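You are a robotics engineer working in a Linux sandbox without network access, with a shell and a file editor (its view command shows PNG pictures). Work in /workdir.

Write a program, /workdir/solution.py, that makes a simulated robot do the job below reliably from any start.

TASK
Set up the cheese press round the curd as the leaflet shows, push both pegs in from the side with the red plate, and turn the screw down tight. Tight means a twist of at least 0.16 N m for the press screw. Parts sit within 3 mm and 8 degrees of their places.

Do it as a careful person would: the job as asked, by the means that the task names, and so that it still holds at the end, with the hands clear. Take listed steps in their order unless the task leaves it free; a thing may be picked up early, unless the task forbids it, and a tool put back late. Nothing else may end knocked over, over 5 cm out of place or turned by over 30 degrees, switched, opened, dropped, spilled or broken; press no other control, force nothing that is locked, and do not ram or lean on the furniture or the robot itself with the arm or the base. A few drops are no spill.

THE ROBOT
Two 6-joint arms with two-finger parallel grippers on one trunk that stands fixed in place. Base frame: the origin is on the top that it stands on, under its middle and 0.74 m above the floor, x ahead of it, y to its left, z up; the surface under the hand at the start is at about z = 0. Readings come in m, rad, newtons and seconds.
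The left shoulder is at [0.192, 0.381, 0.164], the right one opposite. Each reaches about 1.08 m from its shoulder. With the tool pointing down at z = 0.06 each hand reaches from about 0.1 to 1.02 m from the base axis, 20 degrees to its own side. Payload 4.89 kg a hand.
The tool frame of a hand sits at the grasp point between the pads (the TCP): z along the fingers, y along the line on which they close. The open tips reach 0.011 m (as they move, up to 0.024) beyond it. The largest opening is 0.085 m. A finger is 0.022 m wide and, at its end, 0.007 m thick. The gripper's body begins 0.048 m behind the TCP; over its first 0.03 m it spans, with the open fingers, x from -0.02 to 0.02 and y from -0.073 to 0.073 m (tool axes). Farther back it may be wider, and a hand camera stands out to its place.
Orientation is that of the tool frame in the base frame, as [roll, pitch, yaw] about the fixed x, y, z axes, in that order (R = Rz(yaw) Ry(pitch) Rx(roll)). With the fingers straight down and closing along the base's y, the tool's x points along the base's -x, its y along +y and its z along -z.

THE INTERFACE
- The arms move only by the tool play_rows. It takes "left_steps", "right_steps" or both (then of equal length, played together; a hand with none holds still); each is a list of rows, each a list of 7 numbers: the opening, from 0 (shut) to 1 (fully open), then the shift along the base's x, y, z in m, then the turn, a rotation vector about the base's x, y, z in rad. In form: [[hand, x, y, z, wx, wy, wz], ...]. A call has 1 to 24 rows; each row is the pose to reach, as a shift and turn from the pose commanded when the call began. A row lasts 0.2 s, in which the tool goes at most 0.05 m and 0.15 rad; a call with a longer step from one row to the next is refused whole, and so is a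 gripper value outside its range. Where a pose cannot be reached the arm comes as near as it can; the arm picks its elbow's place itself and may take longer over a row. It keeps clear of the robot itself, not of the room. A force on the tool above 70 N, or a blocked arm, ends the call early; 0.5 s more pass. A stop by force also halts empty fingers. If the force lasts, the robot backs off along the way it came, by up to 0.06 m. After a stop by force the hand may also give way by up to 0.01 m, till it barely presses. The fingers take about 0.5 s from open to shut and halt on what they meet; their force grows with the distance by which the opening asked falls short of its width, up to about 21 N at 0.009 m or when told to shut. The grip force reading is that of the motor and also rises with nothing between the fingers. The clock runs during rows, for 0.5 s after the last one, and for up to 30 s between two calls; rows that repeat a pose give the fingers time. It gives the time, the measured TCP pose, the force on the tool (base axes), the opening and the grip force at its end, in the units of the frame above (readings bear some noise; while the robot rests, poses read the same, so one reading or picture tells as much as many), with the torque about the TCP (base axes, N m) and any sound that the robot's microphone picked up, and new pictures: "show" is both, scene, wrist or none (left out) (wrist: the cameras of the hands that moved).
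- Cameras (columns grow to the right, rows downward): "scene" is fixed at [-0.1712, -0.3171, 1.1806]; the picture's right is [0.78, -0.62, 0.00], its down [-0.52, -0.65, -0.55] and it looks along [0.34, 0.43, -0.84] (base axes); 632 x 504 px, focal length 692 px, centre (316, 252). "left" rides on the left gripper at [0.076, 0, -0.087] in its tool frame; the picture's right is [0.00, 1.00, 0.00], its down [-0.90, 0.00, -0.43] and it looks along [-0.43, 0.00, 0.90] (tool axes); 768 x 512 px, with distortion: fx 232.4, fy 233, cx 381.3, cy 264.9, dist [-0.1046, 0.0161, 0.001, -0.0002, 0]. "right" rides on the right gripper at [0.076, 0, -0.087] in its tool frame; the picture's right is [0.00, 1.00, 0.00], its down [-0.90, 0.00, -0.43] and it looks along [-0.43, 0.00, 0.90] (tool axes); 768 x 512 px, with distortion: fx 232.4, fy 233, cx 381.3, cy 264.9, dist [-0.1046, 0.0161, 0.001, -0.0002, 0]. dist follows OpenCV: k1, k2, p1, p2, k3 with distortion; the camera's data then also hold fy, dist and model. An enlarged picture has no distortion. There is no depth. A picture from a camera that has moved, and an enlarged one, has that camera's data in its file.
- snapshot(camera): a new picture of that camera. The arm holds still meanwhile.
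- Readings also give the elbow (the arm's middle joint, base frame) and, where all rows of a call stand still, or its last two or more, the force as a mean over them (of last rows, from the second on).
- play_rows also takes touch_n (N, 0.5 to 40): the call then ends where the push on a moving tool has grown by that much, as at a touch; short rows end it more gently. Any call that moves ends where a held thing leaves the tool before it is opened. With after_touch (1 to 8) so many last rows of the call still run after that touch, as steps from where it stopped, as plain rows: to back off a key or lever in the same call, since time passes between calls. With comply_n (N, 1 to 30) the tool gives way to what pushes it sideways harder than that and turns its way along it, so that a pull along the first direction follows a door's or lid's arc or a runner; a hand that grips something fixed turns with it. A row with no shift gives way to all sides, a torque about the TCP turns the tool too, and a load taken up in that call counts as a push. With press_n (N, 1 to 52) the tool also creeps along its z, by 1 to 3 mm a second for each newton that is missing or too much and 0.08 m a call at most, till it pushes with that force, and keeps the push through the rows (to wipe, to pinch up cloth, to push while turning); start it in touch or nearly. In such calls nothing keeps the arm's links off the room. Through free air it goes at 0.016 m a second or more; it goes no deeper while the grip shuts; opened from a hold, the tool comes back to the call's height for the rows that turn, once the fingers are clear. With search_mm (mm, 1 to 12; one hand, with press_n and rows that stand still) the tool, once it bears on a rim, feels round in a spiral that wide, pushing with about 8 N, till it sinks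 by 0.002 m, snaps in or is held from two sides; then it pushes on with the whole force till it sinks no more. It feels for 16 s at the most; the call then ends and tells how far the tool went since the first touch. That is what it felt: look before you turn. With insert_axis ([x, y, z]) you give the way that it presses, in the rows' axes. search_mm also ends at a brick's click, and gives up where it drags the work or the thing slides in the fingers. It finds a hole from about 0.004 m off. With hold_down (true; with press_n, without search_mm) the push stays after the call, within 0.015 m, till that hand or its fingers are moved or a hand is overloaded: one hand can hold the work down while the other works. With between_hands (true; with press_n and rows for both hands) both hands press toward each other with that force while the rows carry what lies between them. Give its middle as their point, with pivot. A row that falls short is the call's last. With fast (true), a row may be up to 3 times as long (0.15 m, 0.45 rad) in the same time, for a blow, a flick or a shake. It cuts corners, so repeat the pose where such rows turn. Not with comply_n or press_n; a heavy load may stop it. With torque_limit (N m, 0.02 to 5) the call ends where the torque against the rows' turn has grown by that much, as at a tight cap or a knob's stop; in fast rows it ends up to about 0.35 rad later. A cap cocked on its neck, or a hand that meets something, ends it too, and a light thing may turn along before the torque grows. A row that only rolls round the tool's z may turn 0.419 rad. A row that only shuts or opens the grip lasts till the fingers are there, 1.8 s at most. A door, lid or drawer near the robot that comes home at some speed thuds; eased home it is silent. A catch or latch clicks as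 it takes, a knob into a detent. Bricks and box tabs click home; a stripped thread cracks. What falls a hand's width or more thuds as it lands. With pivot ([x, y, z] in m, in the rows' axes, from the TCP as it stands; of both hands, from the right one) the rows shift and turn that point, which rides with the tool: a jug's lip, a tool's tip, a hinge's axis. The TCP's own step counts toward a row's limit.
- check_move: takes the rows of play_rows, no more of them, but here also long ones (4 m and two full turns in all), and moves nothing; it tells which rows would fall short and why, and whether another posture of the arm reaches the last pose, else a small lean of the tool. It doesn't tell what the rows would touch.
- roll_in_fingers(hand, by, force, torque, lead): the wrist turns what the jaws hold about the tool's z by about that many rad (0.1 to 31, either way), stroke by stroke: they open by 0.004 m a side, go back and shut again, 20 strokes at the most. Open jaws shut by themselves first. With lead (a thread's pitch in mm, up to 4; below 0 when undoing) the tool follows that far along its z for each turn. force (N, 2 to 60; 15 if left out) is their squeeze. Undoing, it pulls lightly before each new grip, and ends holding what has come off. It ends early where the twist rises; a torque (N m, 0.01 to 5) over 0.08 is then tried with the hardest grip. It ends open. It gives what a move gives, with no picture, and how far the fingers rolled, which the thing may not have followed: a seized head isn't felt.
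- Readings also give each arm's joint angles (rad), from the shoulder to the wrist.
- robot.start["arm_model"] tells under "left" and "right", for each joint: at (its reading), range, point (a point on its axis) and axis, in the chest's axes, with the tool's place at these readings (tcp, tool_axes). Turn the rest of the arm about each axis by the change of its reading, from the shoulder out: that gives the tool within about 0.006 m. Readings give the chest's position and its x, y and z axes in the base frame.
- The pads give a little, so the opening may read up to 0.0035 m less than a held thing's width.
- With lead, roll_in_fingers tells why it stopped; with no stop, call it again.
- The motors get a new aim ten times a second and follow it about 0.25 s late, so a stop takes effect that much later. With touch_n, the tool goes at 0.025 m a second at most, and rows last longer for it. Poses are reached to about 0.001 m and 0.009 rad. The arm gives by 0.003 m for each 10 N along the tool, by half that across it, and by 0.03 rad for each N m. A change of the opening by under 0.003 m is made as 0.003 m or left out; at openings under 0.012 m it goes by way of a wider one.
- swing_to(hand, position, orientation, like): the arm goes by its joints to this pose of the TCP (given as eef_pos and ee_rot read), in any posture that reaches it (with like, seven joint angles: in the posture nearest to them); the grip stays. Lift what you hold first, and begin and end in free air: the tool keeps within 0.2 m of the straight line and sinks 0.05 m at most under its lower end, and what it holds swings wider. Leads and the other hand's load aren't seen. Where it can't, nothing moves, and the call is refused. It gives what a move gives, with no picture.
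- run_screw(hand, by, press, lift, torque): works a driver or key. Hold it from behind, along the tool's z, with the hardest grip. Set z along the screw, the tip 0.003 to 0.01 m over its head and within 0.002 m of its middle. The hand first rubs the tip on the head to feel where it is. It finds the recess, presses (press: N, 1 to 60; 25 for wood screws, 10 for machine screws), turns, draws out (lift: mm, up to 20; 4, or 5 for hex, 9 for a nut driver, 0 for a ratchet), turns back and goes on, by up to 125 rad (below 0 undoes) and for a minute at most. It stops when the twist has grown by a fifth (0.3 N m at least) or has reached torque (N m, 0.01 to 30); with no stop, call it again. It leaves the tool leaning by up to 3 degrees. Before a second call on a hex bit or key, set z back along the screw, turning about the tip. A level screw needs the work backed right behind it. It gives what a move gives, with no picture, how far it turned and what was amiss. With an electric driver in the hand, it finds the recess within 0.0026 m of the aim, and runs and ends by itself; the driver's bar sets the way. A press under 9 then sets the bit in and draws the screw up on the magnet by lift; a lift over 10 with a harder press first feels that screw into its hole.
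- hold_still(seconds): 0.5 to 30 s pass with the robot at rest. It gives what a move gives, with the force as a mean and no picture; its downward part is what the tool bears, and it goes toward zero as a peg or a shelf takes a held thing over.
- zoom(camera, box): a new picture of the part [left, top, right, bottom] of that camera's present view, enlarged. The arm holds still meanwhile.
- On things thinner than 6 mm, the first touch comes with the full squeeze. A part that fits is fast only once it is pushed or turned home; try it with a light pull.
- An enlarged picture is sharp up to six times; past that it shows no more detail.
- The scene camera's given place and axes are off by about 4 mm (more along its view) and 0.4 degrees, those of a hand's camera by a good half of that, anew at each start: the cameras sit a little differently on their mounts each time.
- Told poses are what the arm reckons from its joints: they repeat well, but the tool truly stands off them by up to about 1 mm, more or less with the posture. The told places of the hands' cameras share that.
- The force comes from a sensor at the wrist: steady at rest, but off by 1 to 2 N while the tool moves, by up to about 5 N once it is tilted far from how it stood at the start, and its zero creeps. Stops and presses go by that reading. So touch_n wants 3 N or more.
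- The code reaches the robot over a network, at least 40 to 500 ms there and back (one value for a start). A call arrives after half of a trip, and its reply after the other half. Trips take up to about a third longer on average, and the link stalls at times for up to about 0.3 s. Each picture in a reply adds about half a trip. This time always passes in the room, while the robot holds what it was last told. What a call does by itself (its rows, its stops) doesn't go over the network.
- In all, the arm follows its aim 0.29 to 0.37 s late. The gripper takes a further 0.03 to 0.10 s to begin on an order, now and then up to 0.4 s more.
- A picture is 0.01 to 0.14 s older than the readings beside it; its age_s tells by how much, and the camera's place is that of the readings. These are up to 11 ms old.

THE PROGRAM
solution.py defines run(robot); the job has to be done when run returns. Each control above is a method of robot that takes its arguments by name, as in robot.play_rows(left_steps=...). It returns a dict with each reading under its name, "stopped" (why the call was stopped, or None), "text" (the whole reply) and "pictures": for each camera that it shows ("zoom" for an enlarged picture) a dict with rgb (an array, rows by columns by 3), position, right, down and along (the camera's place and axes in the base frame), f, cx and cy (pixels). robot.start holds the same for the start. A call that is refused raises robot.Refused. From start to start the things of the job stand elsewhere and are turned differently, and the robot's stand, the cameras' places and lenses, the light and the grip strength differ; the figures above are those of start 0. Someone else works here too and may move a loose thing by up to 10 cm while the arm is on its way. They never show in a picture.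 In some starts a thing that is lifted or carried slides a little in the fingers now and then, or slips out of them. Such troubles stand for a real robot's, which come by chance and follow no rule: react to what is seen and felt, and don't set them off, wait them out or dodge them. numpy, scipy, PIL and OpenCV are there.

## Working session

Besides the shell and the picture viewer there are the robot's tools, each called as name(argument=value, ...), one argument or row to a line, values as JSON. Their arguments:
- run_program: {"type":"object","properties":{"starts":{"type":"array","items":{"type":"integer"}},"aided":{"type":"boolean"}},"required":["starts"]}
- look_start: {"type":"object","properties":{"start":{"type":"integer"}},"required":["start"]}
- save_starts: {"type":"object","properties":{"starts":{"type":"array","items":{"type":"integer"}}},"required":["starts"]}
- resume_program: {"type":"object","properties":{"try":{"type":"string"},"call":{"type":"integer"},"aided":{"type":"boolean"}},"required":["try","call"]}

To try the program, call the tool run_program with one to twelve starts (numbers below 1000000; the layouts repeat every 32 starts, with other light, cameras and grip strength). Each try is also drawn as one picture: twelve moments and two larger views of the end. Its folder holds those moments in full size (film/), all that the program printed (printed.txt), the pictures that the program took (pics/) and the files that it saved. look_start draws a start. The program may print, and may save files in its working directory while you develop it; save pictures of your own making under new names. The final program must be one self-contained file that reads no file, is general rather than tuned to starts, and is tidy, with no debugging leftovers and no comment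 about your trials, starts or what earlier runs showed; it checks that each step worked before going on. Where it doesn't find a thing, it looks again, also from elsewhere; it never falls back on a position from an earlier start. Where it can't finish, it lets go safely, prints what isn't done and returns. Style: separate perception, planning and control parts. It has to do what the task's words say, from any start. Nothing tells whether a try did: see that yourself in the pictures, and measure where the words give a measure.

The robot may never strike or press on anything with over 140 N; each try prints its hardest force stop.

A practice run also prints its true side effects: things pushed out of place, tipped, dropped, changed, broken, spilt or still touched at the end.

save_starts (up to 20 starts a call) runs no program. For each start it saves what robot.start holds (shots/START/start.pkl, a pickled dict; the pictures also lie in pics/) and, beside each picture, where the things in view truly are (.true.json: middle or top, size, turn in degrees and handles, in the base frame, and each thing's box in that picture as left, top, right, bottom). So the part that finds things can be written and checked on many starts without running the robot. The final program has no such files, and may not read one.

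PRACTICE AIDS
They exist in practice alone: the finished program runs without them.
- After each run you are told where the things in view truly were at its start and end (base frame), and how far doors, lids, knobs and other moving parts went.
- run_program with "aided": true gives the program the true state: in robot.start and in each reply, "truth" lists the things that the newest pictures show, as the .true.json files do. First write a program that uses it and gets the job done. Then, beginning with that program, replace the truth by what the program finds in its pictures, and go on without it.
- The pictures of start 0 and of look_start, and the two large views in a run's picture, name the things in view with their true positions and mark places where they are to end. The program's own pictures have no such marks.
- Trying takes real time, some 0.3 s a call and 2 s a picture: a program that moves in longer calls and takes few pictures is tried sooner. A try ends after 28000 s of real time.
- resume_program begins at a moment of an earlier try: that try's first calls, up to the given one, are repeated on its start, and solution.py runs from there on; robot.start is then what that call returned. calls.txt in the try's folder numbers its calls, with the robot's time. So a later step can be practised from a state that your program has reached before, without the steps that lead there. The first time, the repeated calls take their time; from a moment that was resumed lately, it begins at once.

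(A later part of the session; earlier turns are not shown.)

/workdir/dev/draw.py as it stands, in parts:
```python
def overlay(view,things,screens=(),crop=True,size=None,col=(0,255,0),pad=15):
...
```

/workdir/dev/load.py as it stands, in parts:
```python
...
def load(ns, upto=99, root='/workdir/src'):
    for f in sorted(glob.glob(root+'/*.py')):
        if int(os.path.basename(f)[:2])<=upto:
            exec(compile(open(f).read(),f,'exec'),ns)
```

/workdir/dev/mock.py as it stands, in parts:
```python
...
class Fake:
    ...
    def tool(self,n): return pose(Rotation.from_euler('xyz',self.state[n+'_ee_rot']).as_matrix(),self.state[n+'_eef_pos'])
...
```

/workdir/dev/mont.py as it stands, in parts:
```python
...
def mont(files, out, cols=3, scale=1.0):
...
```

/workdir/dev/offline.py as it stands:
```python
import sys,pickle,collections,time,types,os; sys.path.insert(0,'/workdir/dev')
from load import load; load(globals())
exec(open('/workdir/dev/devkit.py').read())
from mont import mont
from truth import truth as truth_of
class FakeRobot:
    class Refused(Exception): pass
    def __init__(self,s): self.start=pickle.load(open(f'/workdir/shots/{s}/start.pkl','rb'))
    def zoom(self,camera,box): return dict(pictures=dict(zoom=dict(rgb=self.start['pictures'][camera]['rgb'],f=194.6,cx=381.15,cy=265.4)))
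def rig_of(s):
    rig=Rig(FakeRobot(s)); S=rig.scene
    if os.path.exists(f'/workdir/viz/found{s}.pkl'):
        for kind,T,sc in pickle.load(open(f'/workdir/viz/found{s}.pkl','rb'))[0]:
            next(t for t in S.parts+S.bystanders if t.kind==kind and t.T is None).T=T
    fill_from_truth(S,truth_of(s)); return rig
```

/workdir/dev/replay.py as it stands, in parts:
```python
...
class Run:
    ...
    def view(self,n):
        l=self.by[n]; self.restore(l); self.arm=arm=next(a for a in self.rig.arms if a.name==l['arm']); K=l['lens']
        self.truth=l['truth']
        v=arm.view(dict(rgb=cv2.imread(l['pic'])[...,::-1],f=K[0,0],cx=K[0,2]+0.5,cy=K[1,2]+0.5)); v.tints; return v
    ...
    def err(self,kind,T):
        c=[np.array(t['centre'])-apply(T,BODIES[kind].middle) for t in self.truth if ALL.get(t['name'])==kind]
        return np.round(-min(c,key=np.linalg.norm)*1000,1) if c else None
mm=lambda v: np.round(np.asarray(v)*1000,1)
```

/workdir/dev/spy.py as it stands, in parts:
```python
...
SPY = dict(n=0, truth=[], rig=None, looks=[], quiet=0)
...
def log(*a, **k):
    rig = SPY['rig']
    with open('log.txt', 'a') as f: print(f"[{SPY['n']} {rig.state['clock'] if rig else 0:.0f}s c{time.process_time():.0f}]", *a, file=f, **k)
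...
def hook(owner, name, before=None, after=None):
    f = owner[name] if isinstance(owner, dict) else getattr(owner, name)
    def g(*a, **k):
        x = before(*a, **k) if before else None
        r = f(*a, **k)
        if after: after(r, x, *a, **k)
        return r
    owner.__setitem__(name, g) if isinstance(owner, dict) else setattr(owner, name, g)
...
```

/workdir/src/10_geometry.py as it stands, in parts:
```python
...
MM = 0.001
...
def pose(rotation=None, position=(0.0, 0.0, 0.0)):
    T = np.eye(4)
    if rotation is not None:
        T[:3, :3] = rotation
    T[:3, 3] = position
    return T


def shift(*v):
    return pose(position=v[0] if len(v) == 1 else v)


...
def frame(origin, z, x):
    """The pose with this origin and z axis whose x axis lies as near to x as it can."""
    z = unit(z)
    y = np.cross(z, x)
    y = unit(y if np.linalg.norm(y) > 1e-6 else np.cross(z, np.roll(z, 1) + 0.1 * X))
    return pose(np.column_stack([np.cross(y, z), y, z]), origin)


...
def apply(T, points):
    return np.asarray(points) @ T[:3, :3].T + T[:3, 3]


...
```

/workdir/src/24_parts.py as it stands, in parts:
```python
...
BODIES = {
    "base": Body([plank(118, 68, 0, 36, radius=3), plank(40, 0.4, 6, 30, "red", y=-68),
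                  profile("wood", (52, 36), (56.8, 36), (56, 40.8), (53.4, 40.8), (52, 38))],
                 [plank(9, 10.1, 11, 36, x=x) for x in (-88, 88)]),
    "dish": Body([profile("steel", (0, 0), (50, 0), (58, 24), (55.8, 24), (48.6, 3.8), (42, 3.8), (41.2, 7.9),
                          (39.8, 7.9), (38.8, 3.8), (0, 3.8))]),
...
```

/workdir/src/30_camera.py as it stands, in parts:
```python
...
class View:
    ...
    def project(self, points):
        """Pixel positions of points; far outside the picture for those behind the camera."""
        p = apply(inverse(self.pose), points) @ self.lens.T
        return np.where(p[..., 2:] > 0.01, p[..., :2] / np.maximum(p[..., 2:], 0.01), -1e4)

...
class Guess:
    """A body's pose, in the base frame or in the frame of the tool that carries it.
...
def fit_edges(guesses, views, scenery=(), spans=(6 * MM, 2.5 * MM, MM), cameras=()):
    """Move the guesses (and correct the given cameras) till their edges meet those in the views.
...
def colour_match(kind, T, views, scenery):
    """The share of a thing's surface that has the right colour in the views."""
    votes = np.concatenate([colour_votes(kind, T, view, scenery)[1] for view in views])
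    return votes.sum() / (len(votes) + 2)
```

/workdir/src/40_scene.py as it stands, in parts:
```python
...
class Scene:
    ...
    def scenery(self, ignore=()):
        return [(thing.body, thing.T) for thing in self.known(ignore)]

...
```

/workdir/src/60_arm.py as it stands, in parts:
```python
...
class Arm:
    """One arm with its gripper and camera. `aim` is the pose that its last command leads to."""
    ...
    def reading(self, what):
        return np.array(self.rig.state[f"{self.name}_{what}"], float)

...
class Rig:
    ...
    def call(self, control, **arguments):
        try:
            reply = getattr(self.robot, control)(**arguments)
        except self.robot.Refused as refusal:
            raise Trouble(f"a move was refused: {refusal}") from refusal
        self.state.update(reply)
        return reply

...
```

View /tmp/m.png

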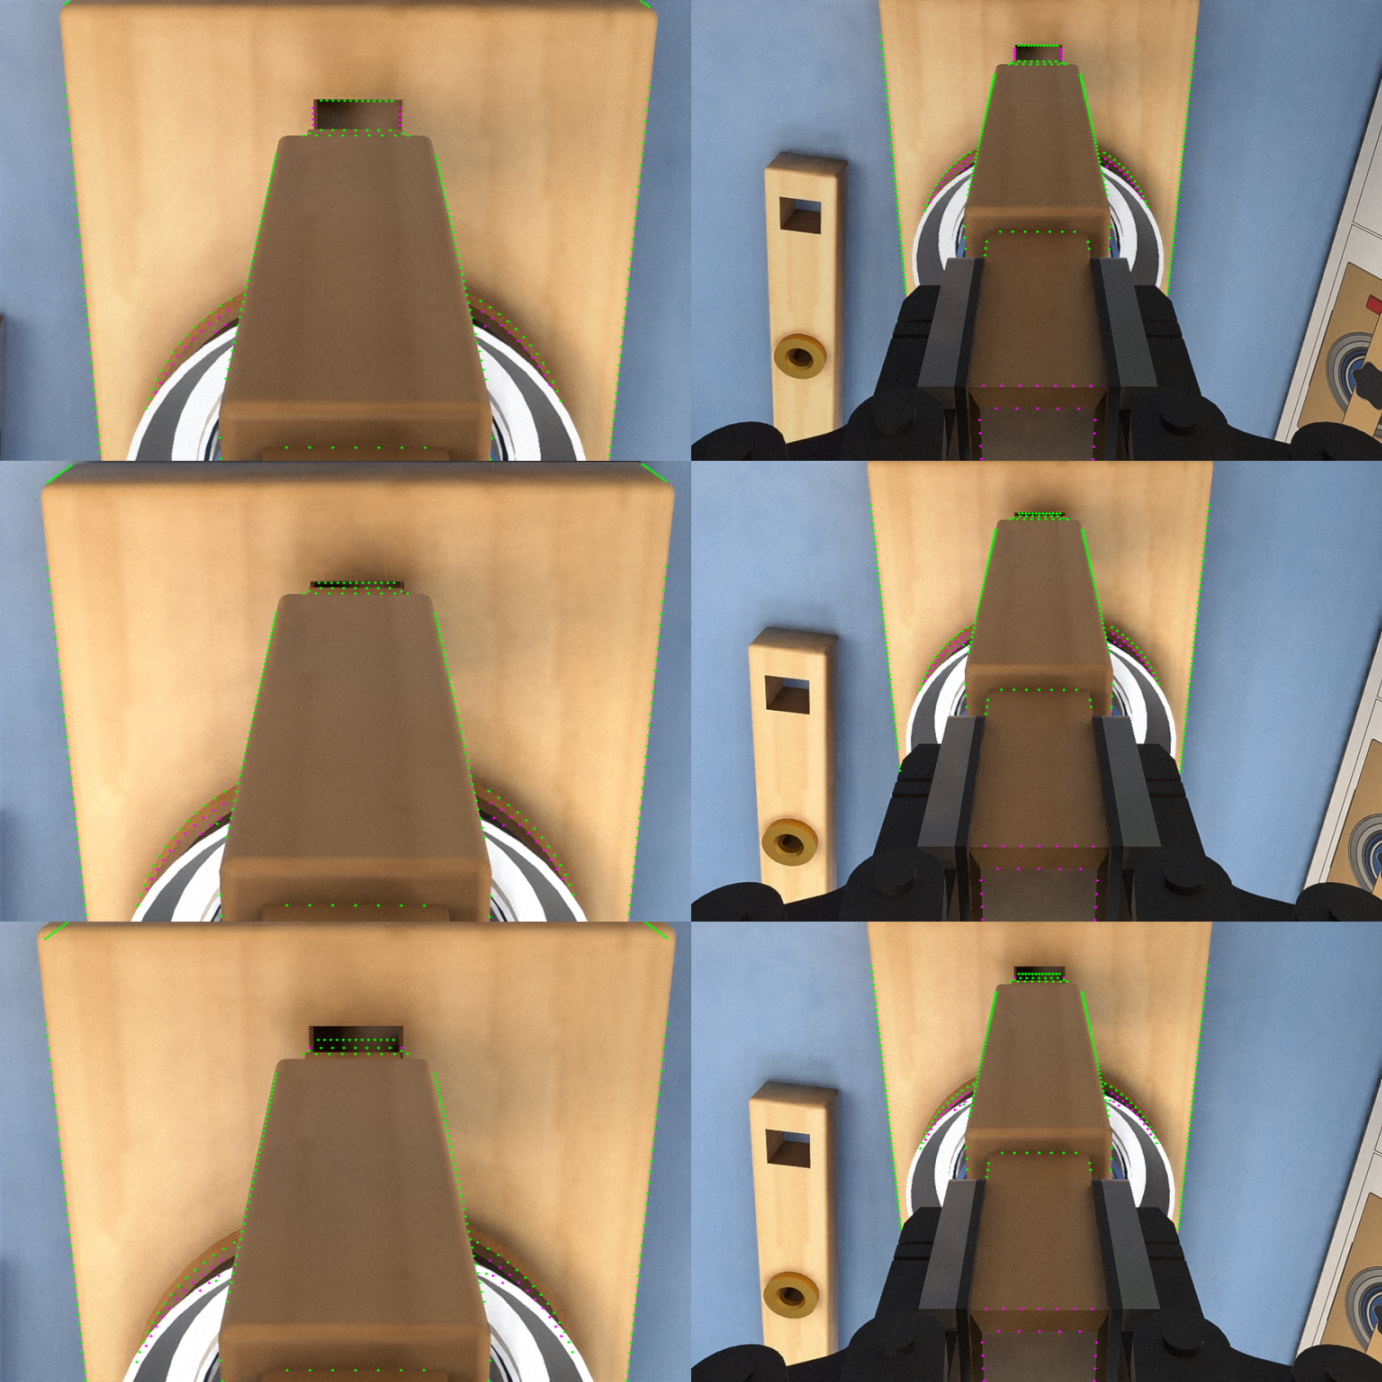

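```bash
cd /workdir && cat > /tmp/a.py <<'E'
exec(open('/workdir/dev/replay.py').read())
R=Run('024_start7')
for n in (226,227,229,230):
    v=R.view(n); S=R.rig.scene; a=R.arm; K=v.lens; z=K[0,0]/194.6
    print(n,'zoom',z,'box top-left',381.15-K[0,2]/z,265.4-K[1,2]/z, v.size/z)
    w=a.view(dict(rgb=np.zeros((512,768,3)),f=194.6,cx=381.15,cy=265.4))
    print(np.round(w.project(S.base.corners)).tolist()); print(np.round(v.project(S.base.corners)).tolist())
E
python /tmp/a.py; cat runs/024_start7/pics/001_zoom.json | head -30
```

```text
226 zoom 7.030832476875643 box top-left 325.4809165326707 203.98479754421868 [109.23315305  72.82210203]
[[338.0, 201.0], [332.0, 205.0], [424.0, 201.0], [430.0, 205.0], [348.0, 317.0], [345.0, 332.0], [413.0, 318.0], [416.0, 332.0]]
[[93.0, -19.0], [52.0, 9.0], [698.0, -16.0], [739.0, 12.0], [164.0, 801.0], [141.0, 902.0], [618.0, 804.0], [640.0, 905.0]]
227 zoom 3.7749229188078113 box top-left 279.8499183228968 206.59085216444322 [203.44786278 135.63190852]
[[338.0, 201.0], [332.0, 205.0], [424.0, 201.0], [430.0, 205.0], [348.0, 317.0], [345.0, 332.0], [413.0, 318.0], [416.0, 332.0]]
[[222.0, -20.0], [200.0, -5.0], [547.0, -18.0], [569.0, -3.0], [260.0, 420.0], [248.0, 475.0], [504.0, 422.0], [516.0, 476.0]]
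229 zoom 7.001541623843782 box top-left 325.24802568807337 204.2563229357798 [109.69012844  73.12675229]
[[336.0, 203.0], [329.0, 208.0], [427.0, 203.0], [433.0, 208.0], [348.0, 324.0], [344.0, 340.0], [415.0, 324.0], [419.0, 340.0]]
[[76.0, -2.0], [30.0, 31.0], [714.0, -4.0], [760.0, 29.0], [160.0, 845.0], [136.0, 956.0], [632.0, 845.0], [657.0, 956.0]]
230 zoom 3.8273381294964026 box top-left 280.76691729323306 208.41522556390976 [200.66165414 133.77443609]
[[336.0, 203.0], [329.0, 208.0], [427.0, 203.0], [433.0, 208.0], [348.0, 324.0], [344.0, 340.0], [415.0, 324.0], [419.0, 340.0]]
[[212.0, -17.0], [187.0, 1.0], [560.0, -18.0], [585.0, -0.0], [258.0, 446.0], [245.0, 506.0], [516.0, 446.0], [529.0, 507.0]]
{"position": [0.5094, 0.2378, 0.4211], "right": [0.0004, 1.0, 0.0002], "down": [0.9024, -0.0004, 0.431], "along": [0.431, 0.0001, -0.9024], "f": 194.5, "cx": 381.2, "cy": 267.2, "age_s": 0.046}
```

```bash
cd /workdir && cat > /tmp/a.py <<'E'
exec(open('/workdir/dev/replay.py').read())
ims=[]
for name,ns in (('024_start14',(138,171,174)),('024_start7',(129,131,134)),('024_start3',(136,175,177))):
  R=Run(name)
  for n in ns:
    v=R.view(n); S=R.rig.scene; a=R.arm; T=a.tool@a.load.T
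    g=Guess(BODIES['curd'],T,np.ones(6)*1e-5); fit_edges([g],[v],S.scenery(),(MM,))
    print(name,n,g.support,colour_match('curd',T,[v],S.scenery()),R.err('curd',T))
    ims.append(overlay(v,[(a.load.thing.body,T)],S.scenery(),crop=False))
mont(ims,'/tmp/m.png',3,0.65)
E
python /tmp/a.py
```

```text
024_start14 138 0.21584952151155457 0.7382927473142818 [ 1.4 -0.1 -0.3]
024_start14 171 0.30573100403818737 0.5516297577354962 [ 1.2 -0.6 -0.8]
024_start14 174 0.42399683569908375 0.717275873460129 [ 4.8 -0.5 -1.9]
024_start7 129 0.5305195557400897 0.6926915622316301 [-0.1  0.9  0.2]
024_start7 131 0.7002648637265423 0.7138017518564338 [ 1.3  0.6 -0.1]
024_start7 134 0.7195980948679916 0.698206091323472 [ 1.2  0.8 -0.6]
024_start3 136 0.3467513354485593 0.8039680056978221 [ 0.3 -0.3  0.7]
024_start3 175 0.5167526273820595 0.4196706752583555 [0.4 0.1 1.4]
024_start3 177 0.674607773928937 0.5035901347320759 [ 0.5  0.4 -1.8]
```

View /tmp/m.png

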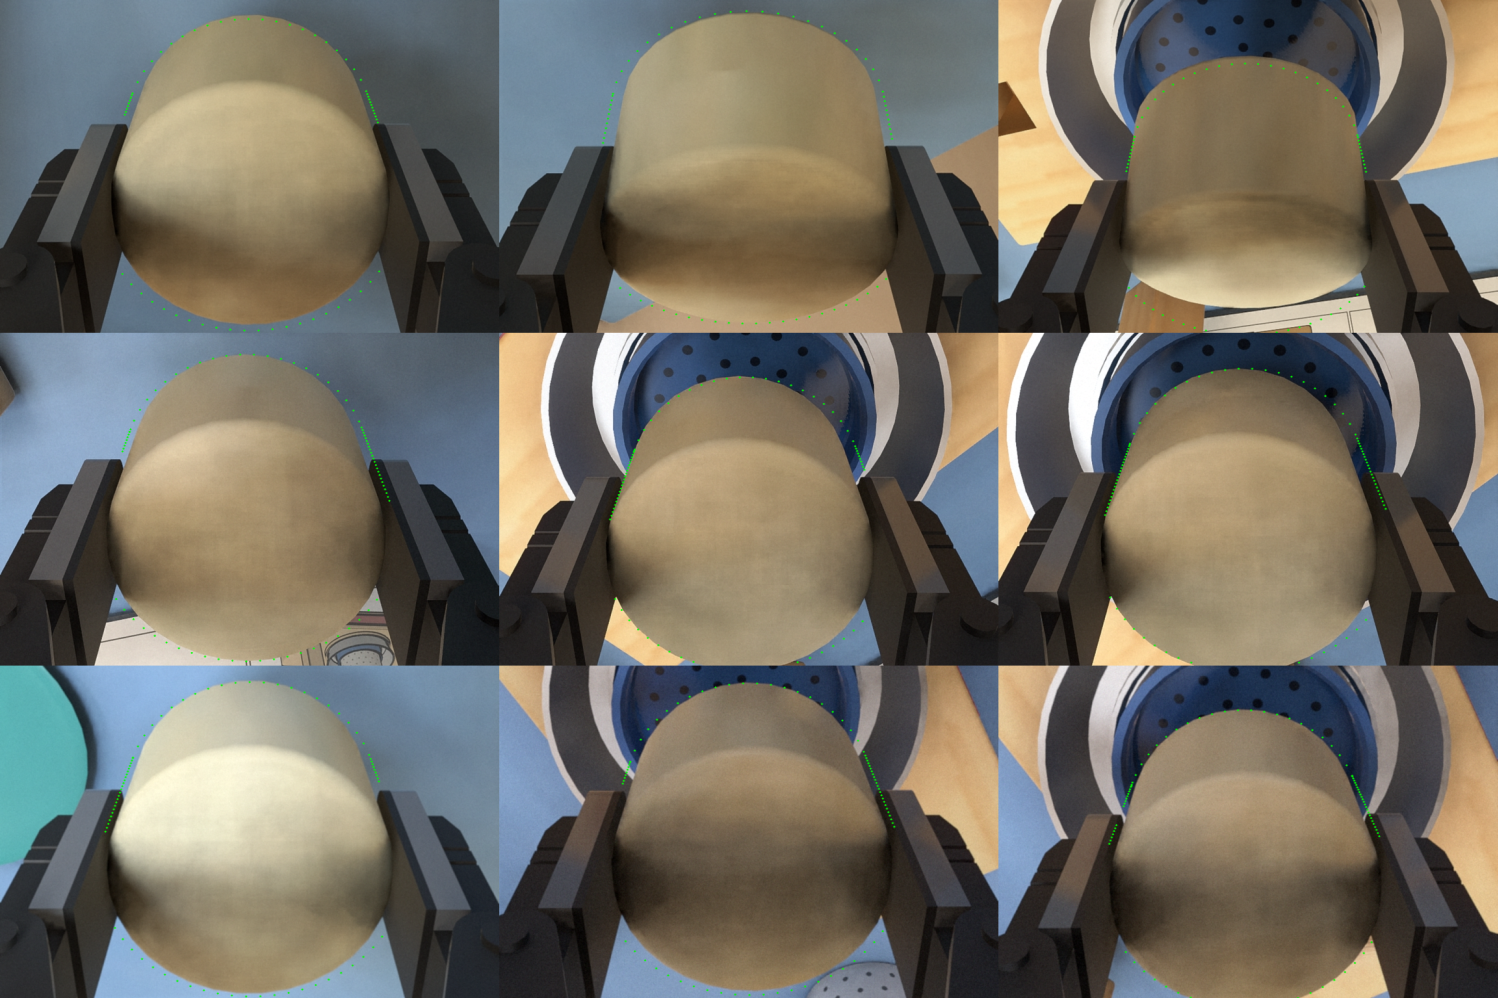

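```bash
cd /workdir && cat src/10_geometry.py | head -60; cat > /tmp/a.py <<'E'
exec(open('/workdir/dev/replay.py').read())
inverse=np.linalg.inv
ims=[]
for name,ns in (('024_start14',(138,171,174)),('024_start7',(129,131,134)),('024_start3',(136,175,177))):
  R=Run(name)
  for n in ns:
    v=R.view(n); S=R.rig.scene; a=R.arm; T=a.tool@a.load.T; T=shift(-R.err('curd',T)/1000)@T
    if n in (171,174): T=frame(apply(T,BODIES['curd'].middle),Z,X)@shift(-BODIES['curd'].middle)
    res=[]
    for sy in np.arange(0.88,1.001,0.02):
      for sx in np.arange(0.92,1.05,0.02):
        for sz in (0.96,1,1.04):
          C=pose(a.tool[:3,:3],apply(T,BODIES['curd'].middle))
          Q=C@np.diag([sx,sy,sz,1])@inverse(C)
          g=Guess(BODIES['curd'],Q@T,[MM,MM,MM,.005,.01,.005],C); fit_edges([g],[v],S.scenery(),(2*MM,MM)); res.append((g.support,sx,sy,sz,g))
    res.sort(key=lambda r:-r[0])
    print(name,n,a.gap,[(np.round(r[:4],2).tolist(),mm(r[4].moved[:3]).tolist()) for r in res[:3]])
    ims.append(overlay(v,[(a.load.thing.body,res[0][4].T)],S.scenery(),crop=False))
mont(ims,'/tmp/m.png',3,0.65)
E
python /tmp/a.py
```

```text
# ======================================================================================
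# Geometry: poses are 4 x 4 matrices, lengths are metres
# ======================================================================================

MM = 0.001
X, Y, Z = np.eye(3)


def unit(v):
    v = np.asarray(v, float)
    return v / np.maximum(np.linalg.norm(v, axis=-1, keepdims=True), 1e-12)


def pose(rotation=None, position=(0.0, 0.0, 0.0)):
    T = np.eye(4)
    if rotation is not None:
        T[:3, :3] = rotation
    T[:3, 3] = position
    return T


def shift(*v):
    return pose(position=v[0] if len(v) == 1 else v)


def turn(axis, angle=1.0):
    return pose(cv2.Rodrigues(np.asarray(axis, float) * angle)[0])


def turn_about(point, rotvec):
    return shift(point) @ turn(rotvec) @ shift(-np.asarray(point))


def frame(origin, z, x):
    """The pose with this origin and z axis whose x axis lies as near to x as it can."""
    z = unit(z)
    y = np.cross(z, x)
    y = unit(y if np.linalg.norm(y) > 1e-6 else np.cross(z, np.roll(z, 1) + 0.1 * X))
    return pose(np.column_stack([np.cross(y, z), y, z]), origin)


def inverse(T):
    return pose(T[:3, :3].T, -T[:3, :3].T @ T[:3, 3])


def apply(T, points):
    return np.asarray(points) @ T[:3, :3].T + T[:3, 3]


def rotvec_between(A, B):
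    """The turn, in base axes, that takes the orientation of A to that of B."""
    return Rotation.from_matrix(B[:3, :3] @ A[:3, :3].T).as_rotvec()


def angle_between(a, b):
    return float(np.arctan2(np.linalg.norm(np.cross(a, b)), np.dot(a, b)))


def swing(a, b):
    """The shortest turn that takes direction a to direction b, as a rotation vector."""
024_start14 138 0.0508 [([0.93, 0.98, 0.9, 0.96], [1.3, -0.7, -1.5]), ([0.93, 0.96, 0.9, 1.0], [1.5, -0.7, -1.3]), ([0.92, 0.98, 0.92, 1.04], [-0.1, -0.7, 1.1])]
024_start14 171 0.0511 [([0.91, 0.96, 0.9, 1.0], [1.9, -1.0, -1.8]), ([0.91, 0.98, 0.92, 1.0], [0.6, -1.0, 0.1]), ([0.91, 1.0, 0.92, 0.96], [0.2, -1.0, 0.3])]
024_start14 174 0.0508 [([0.69, 0.92, 0.96, 0.96], [0.6, 0.3, 1.9]), ([0.66, 0.92, 0.94, 0.96], [1.1, 0.4, 1.1]), ([0.64, 0.92, 1.0, 0.96], [0.5, 0.4, 2.3])]
024_start7 129 0.0515 [([0.91, 0.98, 0.92, 0.96], [1.6, 0.6, -2.0]), ([0.91, 0.98, 0.92, 1.0], [1.3, 0.7, -1.2]), ([0.91, 0.96, 0.9, 0.96], [2.9, 0.6, -3.5])]
024_start7 131 0.0515 [([0.92, 0.98, 0.92, 1.0], [1.0, -0.1, -1.7]), ([0.91, 1.0, 0.92, 0.96], [0.8, -0.1, -1.9]), ([0.91, 1.02, 0.94, 0.96], [-0.4, -0.1, -0.4])]
024_start7 134 0.0515 [([0.91, 0.98, 0.92, 1.0], [1.0, 0.0, -1.2]), ([0.91, 0.96, 0.92, 1.04], [1.2, 0.0, -1.0]), ([0.91, 1.0, 0.92, 0.96], [0.8, 0.0, -1.5])]
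024_start3 136 0.0521 [([0.93, 0.98, 0.92, 0.96], [1.7, -0.7, -2.2]), ([0.93, 0.96, 0.92, 1.04], [1.6, -0.7, -1.3]), ([0.93, 0.98, 0.92, 1.0], [1.4, -0.7, -1.4])]
024_start3 175 0.0515 [([0.93, 0.96, 0.9, 0.96], [2.3, -0.2, -4.0]), ([0.93, 0.98, 0.92, 0.96], [1.0, -0.2, -2.4]), ([0.93, 0.98, 0.92, 1.0], [0.7, -0.2, -1.6])]
024_start3 177 0.0515 [([0.91, 0.96, 0.92, 1.0], [1.9, -0.4, -1.6]), ([0.91, 0.98, 0.94, 1.04], [0.3, -0.4, 0.7]), ([0.91, 1.0, 0.94, 1.0], [0.2, -0.4, 0.4])]
```

```bash
cd /workdir && cat > /tmp/a.py <<'E'
exec(open('/workdir/dev/replay.py').read())
for name in ('024_start7','024_start3'):
  R=Run(name); last=None
  for l in R.looks:
    if l['n']<400: continue
    s=[(t['name'][-6:],mm(t['centre']).tolist(),t['yaw'],t['tilt']) for t in l['truth'] if t['name'] in('cheese press base','cross beam','press screw','locking peg') and (t['centre'][2]>0.1 or 'base' in t['name'])]
    if s!=last: print(l['n'],s)
    last=s
E
python /tmp/a.py | cut -c1-330; ls runs/024_start3; tail -5 runs/024_start3/printed.txt
```

```text
405 [('s base', [368.0, 17.0, 21.0], -87.0, 0), ('ng peg', [359.0, 104.0, 182.0], -87.0, 11), ('s beam', [368.0, 16.0, 169.0], 93.0, 0)]
408 [('s base', [368.0, 17.0, 21.0], -87.0, 0), ('ng peg', [359.0, 104.0, 182.0], -87.0, 11), ('ng peg', [307.0, -74.0, 183.0], -87.0, 12), ('s beam', [368.0, 16.0, 169.0], 93.0, 0)]
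411 [('s base', [368.0, 17.0, 21.0], -87.0, 0), ('ng peg', [359.0, 104.0, 182.0], -87.0, 11), ('ng peg', [327.0, -75.0, 182.0], -87.0, 12), ('s beam', [368.0, 16.0, 169.0], 93.0, 0)]
418 [('s base', [368.0, 17.0, 21.0], -87.0, 0), ('ng peg', [359.0, 104.0, 182.0], -87.0, 11), ('ng peg', [369.0, -71.0, 182.0], -87.0, 11), ('s beam', [368.0, 16.0, 169.0], 93.0, 0)]
426 [('s base', [368.0, 17.0, 21.0], -87.0, 0), ('ng peg', [359.0, 104.0, 182.0], -87.0, 11), ('ng peg', [370.0, -71.0, 182.0], -87.0, 11), ('s beam', [368.0, 16.0, 169.0], 93.0, 0)]
433 [('s base', [368.0, 17.0, 21.0], -87.0, 0), ('ng peg', [360.0, 104.0, 182.0], -87.0, 11), ('ng peg', [370.0, -71.0, 182.0], -87.0, 11), ('s beam', [368.0, 16.0, 169.0], 93.0, 0)]
450 [('s base', [368.0, 17.0, 21.0], -87.0, 0), ('ng peg', [360.0, 104.0, 182.0], -87.0, 11), ('ng peg', [370.0, -71.0, 182.0], -87.0, 11), ('s beam', [368.0, 16.0, 169.0], 93.0, 0), (' screw', [368.0, 17.0, 253.0], 138.0, 0)]
454 [('s base', [368.0, 17.0, 21.0], -87.0, 0), ('ng peg', [360.0, 104.0, 182.0], -87.0, 11), ('ng peg', [370.0, -71.0, 182.0], -87.0, 11), ('s beam', [368.0, 16.0, 169.0], 93.0, 0), (' screw', [367.0, 15.0, 234.0], 138.0, 0)]
462 [('s base', [368.0, 17.0, 21.0], -87.0, 0), ('ng peg', [350.0, 103.0, 182.0], -85.0, 11), ('ng peg', [367.0, -72.0, 182.0], -86.0, 11), ('s beam', [368.0, 16.0, 169.0], 93.0, 0), (' screw', [368.0, 16.0, 183.0], 138.0, 0)]
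474 [('s base', [368.0, 17.0, 21.0], -87.0, 0), ('ng peg', [352.0, 104.0, 182.0], -88.0, 11), ('ng peg', [367.0, -72.0, 182.0], -87.0, 11), ('s beam', [368.0, 17.0, 169.0], 93.0, 0), (' screw', [368.0, 17.0, 173.0], 139.0, 0)]
400 [('s base', [362.0, 306.0, 21.0], -88.0, 0), ('ng peg', [354.0, 394.0, 182.0], -88.0, 11), ('ng peg', [362.0, 218.0, 182.0], -87.0, 11), ('s beam', [362.0, 305.0, 169.0], 92.0, 0)]
412 [('s base', [362.0, 306.0, 21.0], -88.0, 0), ('ng peg', [354.0, 394.0, 182.0], -88.0, 11), ('ng peg', [362.0, 218.0, 182.0], -87.0, 11), ('s beam', [362.0, 305.0, 169.0], 92.0, 0), (' screw', [361.0, 305.0, 255.0], 105.0, 1)]
415 [('s base', [362.0, 306.0, 21.0], -88.0, 0), ('ng peg', [354.0, 394.0, 182.0], -88.0, 11), ('ng peg', [362.0, 218.0, 182.0], -87.0, 11), ('s beam', [362.0, 305.0, 169.0], 92.0, 0), (' screw', [358.0, 304.0, 235.0], 104.0, 1)]
423 [('s base', [362.0, 306.0, 21.0], -88.0, 0), ('ng peg', [346.0, 392.0, 182.0], -86.0, 11), ('ng peg', [360.0, 217.0, 182.0], -88.0, 34), ('s beam', [361.0, 305.0, 169.0], 92.0, 0), (' screw', [361.0, 305.0, 183.0], 105.0, 0)]
435 [('s base', [364.0, 305.0, 21.0], -97.0, 0), ('ng peg', [361.0, 394.0, 182.0], -98.0, 11), ('ng peg', [346.0, 218.0, 182.0], -100.0, 56), ('s beam', [364.0, 304.0, 169.0], 83.0, 0), (' screw', [364.0, 304.0, 173.0], 96.0, 0)]
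454 [('s base', [364.0, 305.0, 21.0], -97.0, 0), ('ng peg', [361.0, 394.0, 182.0], -98.0, 11), ('ng peg', [350.0, 218.0, 182.0], -97.0, 56), ('s beam', [364.0, 304.0, 169.0], 83.0, 0), (' screw', [364.0, 304.0, 173.0], 96.0, 0)]
464 [('s base', [364.0, 305.0, 21.0], -97.0, 0), ('ng peg', [363.0, 394.0, 182.0], -98.0, 11), ('ng peg', [347.0, 218.0, 182.0], -98.0, 56), ('s beam', [364.0, 305.0, 169.0], 83.0, 0), (' screw', [364.0, 305.0, 173.0], 96.0, 0)]
calls.txt
ck0079.pkl
ck0102.pkl
ck0125.pkl
ck0149.pkl
ck0187.pkl
ck0212.pkl
ck0238.pkl
ck0262.pkl
ck0287.pkl
ck0312.pkl
ck0338.pkl
ck0362.pkl
ck0369.pkl
ck0395.pkl
ck0423.pkl
ck0436.pkl
ck0454.pkl
ck0465.pkl
film
film.png
log.txt
looks.pkl
pics
printed.txt
solution.py
trouble: the curd does not seem to sit right
trouble: the screw is not where it was put
the press is set up, pegged and tight
```

```bash
cd /workdir && cat dev/build.py && cat > /tmp/r.py <<'E'
RESUME=('024_start3',395)
E
cat > /tmp/x.py <<'E'
def _peek(r, x, arm, *a, **k):
    if SPY['n'] < 412 or SPY.get('busy'): return
    t = arm.rig.robot.snapshot(camera='scene')
    s = [(u['name'][-5:], mm(u['centre']).tolist(), u['yaw']) for u in t['truth'] if u['name'] in ('cheese press base', 'cross beam', 'press screw', 'locking peg')]
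    log('PEEK', mm(arm.tool[:3, 3]), arm.reading('force'), arm.reading('moment'), f'{arm.gap*1000:.1f}', s)
hook(Arm, 'play', after=_peek)
def _roll(self, angle, torque, pitch):
    for k in range(12):
        reply = self.rig.call("roll_in_fingers", hand=self.name, by=6, force=15, torque=torque, lead=pitch / MM)
        self.aim, self.opening = self.tool, self.gap
        log(reply['text'][:400].replace('\n', ' | ')); _peek(0, 0, self)
        if reply['stopped']: return reply['stopped']
Arm.roll = _roll
E
python dev/build.py /tmp/r.py dev/spy.py /tmp/x.py
```

```text
import glob,sys
parts=[open(f).read().strip('\n') for f in sorted(glob.glob('/workdir/src/*.py'))]
src='\n\n\n'.join(parts)+'\n'
for extra in sys.argv[1:]:
    src+='\n\n'+open(extra).read()
open('/workdir/solution.py','w').write(src)
print(src.count('\n'),'lines')
2694 lines
```

resume_program(
  try="024_start3",
  call=395,
  aided=true,
)

```text
start 3: the program ran to its end; ended at 1171 s after 225 calls; force stops 0; side effects: none; picture: runs/025_start3/film.png
truly, at the start (base frame, m): cheese press base middle [0.362, 0.306, 0.021], turned -88.0 degrees; press post middle [0.083, -0.067, 0.096], turned -154.0 degrees; locking peg middle [0.556, -0.041, 0.006], turned -53.0 degrees; press post middle [0.477, 0.369, 0.096], turned -69.0 degrees; locking peg middle [0.214, 0.15, 0.006], turned -59.0 degrees; whey dish middle [0.262, 0.543, 0.012], turned -87.0 degrees; drainer middle [0.144, 0.682, 0.009], turned -149.0 degrees; round curd middle [0.315, 0.67, 0.018], turned -103.0 degrees; mould hoop middle [0.392, 0.51, 0.026], turned 113.0 degrees; follower middle [0.155, 0.266, 0.017], turned 77.0 degrees; pressure block middle [0.332, 0.085, 0.013], turned -179.0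 degrees; cross beam middle [0.239, 0.333, 0.015], turned -86.0 degrees; press screw middle [0.248, 0.065, 0.016], turned -95.0 degrees; post holder middle [0.445, 0.06, 0.017], turned -90.0 degrees; gingerbread man middle [0.46, -0.145, 0.045], turned -90.0 degrees; yellow lollipop middle [0.355, -0.157, 0.037], turned -90.0 degrees
truly, at the end (base frame, m): cheese press base middle [0.358, 0.308, 0.021], turned -99.0 degrees; press post middle [0.344, 0.221, 0.107], turned -99.0 degrees; locking peg middle [0.367, 0.396, 0.182], turned -99.0 degrees; press post middle [0.371, 0.395, 0.107], turned 81.0 degrees; locking peg middle [0.339, 0.222, 0.182], turned -101.0 degrees; whey dish middle [0.358, 0.309, 0.048], turned -155.0 degrees; drainer middle [0.358, 0.309, 0.049], turned 98.0 degrees; round curd middle [0.358, 0.308, 0.063], turned -172.0 degrees; mould hoop middle [0.358, 0.309, 0.071], turned 135.0 degrees; follower middle [0.358, 0.308, 0.097], turned 114.0 degrees; pressure block middle [0.358, 0.308, 0.115], turned -157.0 degrees; cross beam middle [0.358, 0.308, 0.169], turned 81.0 degrees; press screw middle [0.358, 0.308, 0.173], turned 93.0 degrees; curd saucer middle [0.41, 0.635, 0.004], turned -90.0 degrees; garden board middle [0.38, -0.515, 0.011], turned -90.0 degrees; leaflet middle [0.618, -0.515, 0.133], turned -90.0 degrees
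trouble: the screw is not where it was put
trouble: a peg is not where it was put
the press is set up, pegged and tight
```

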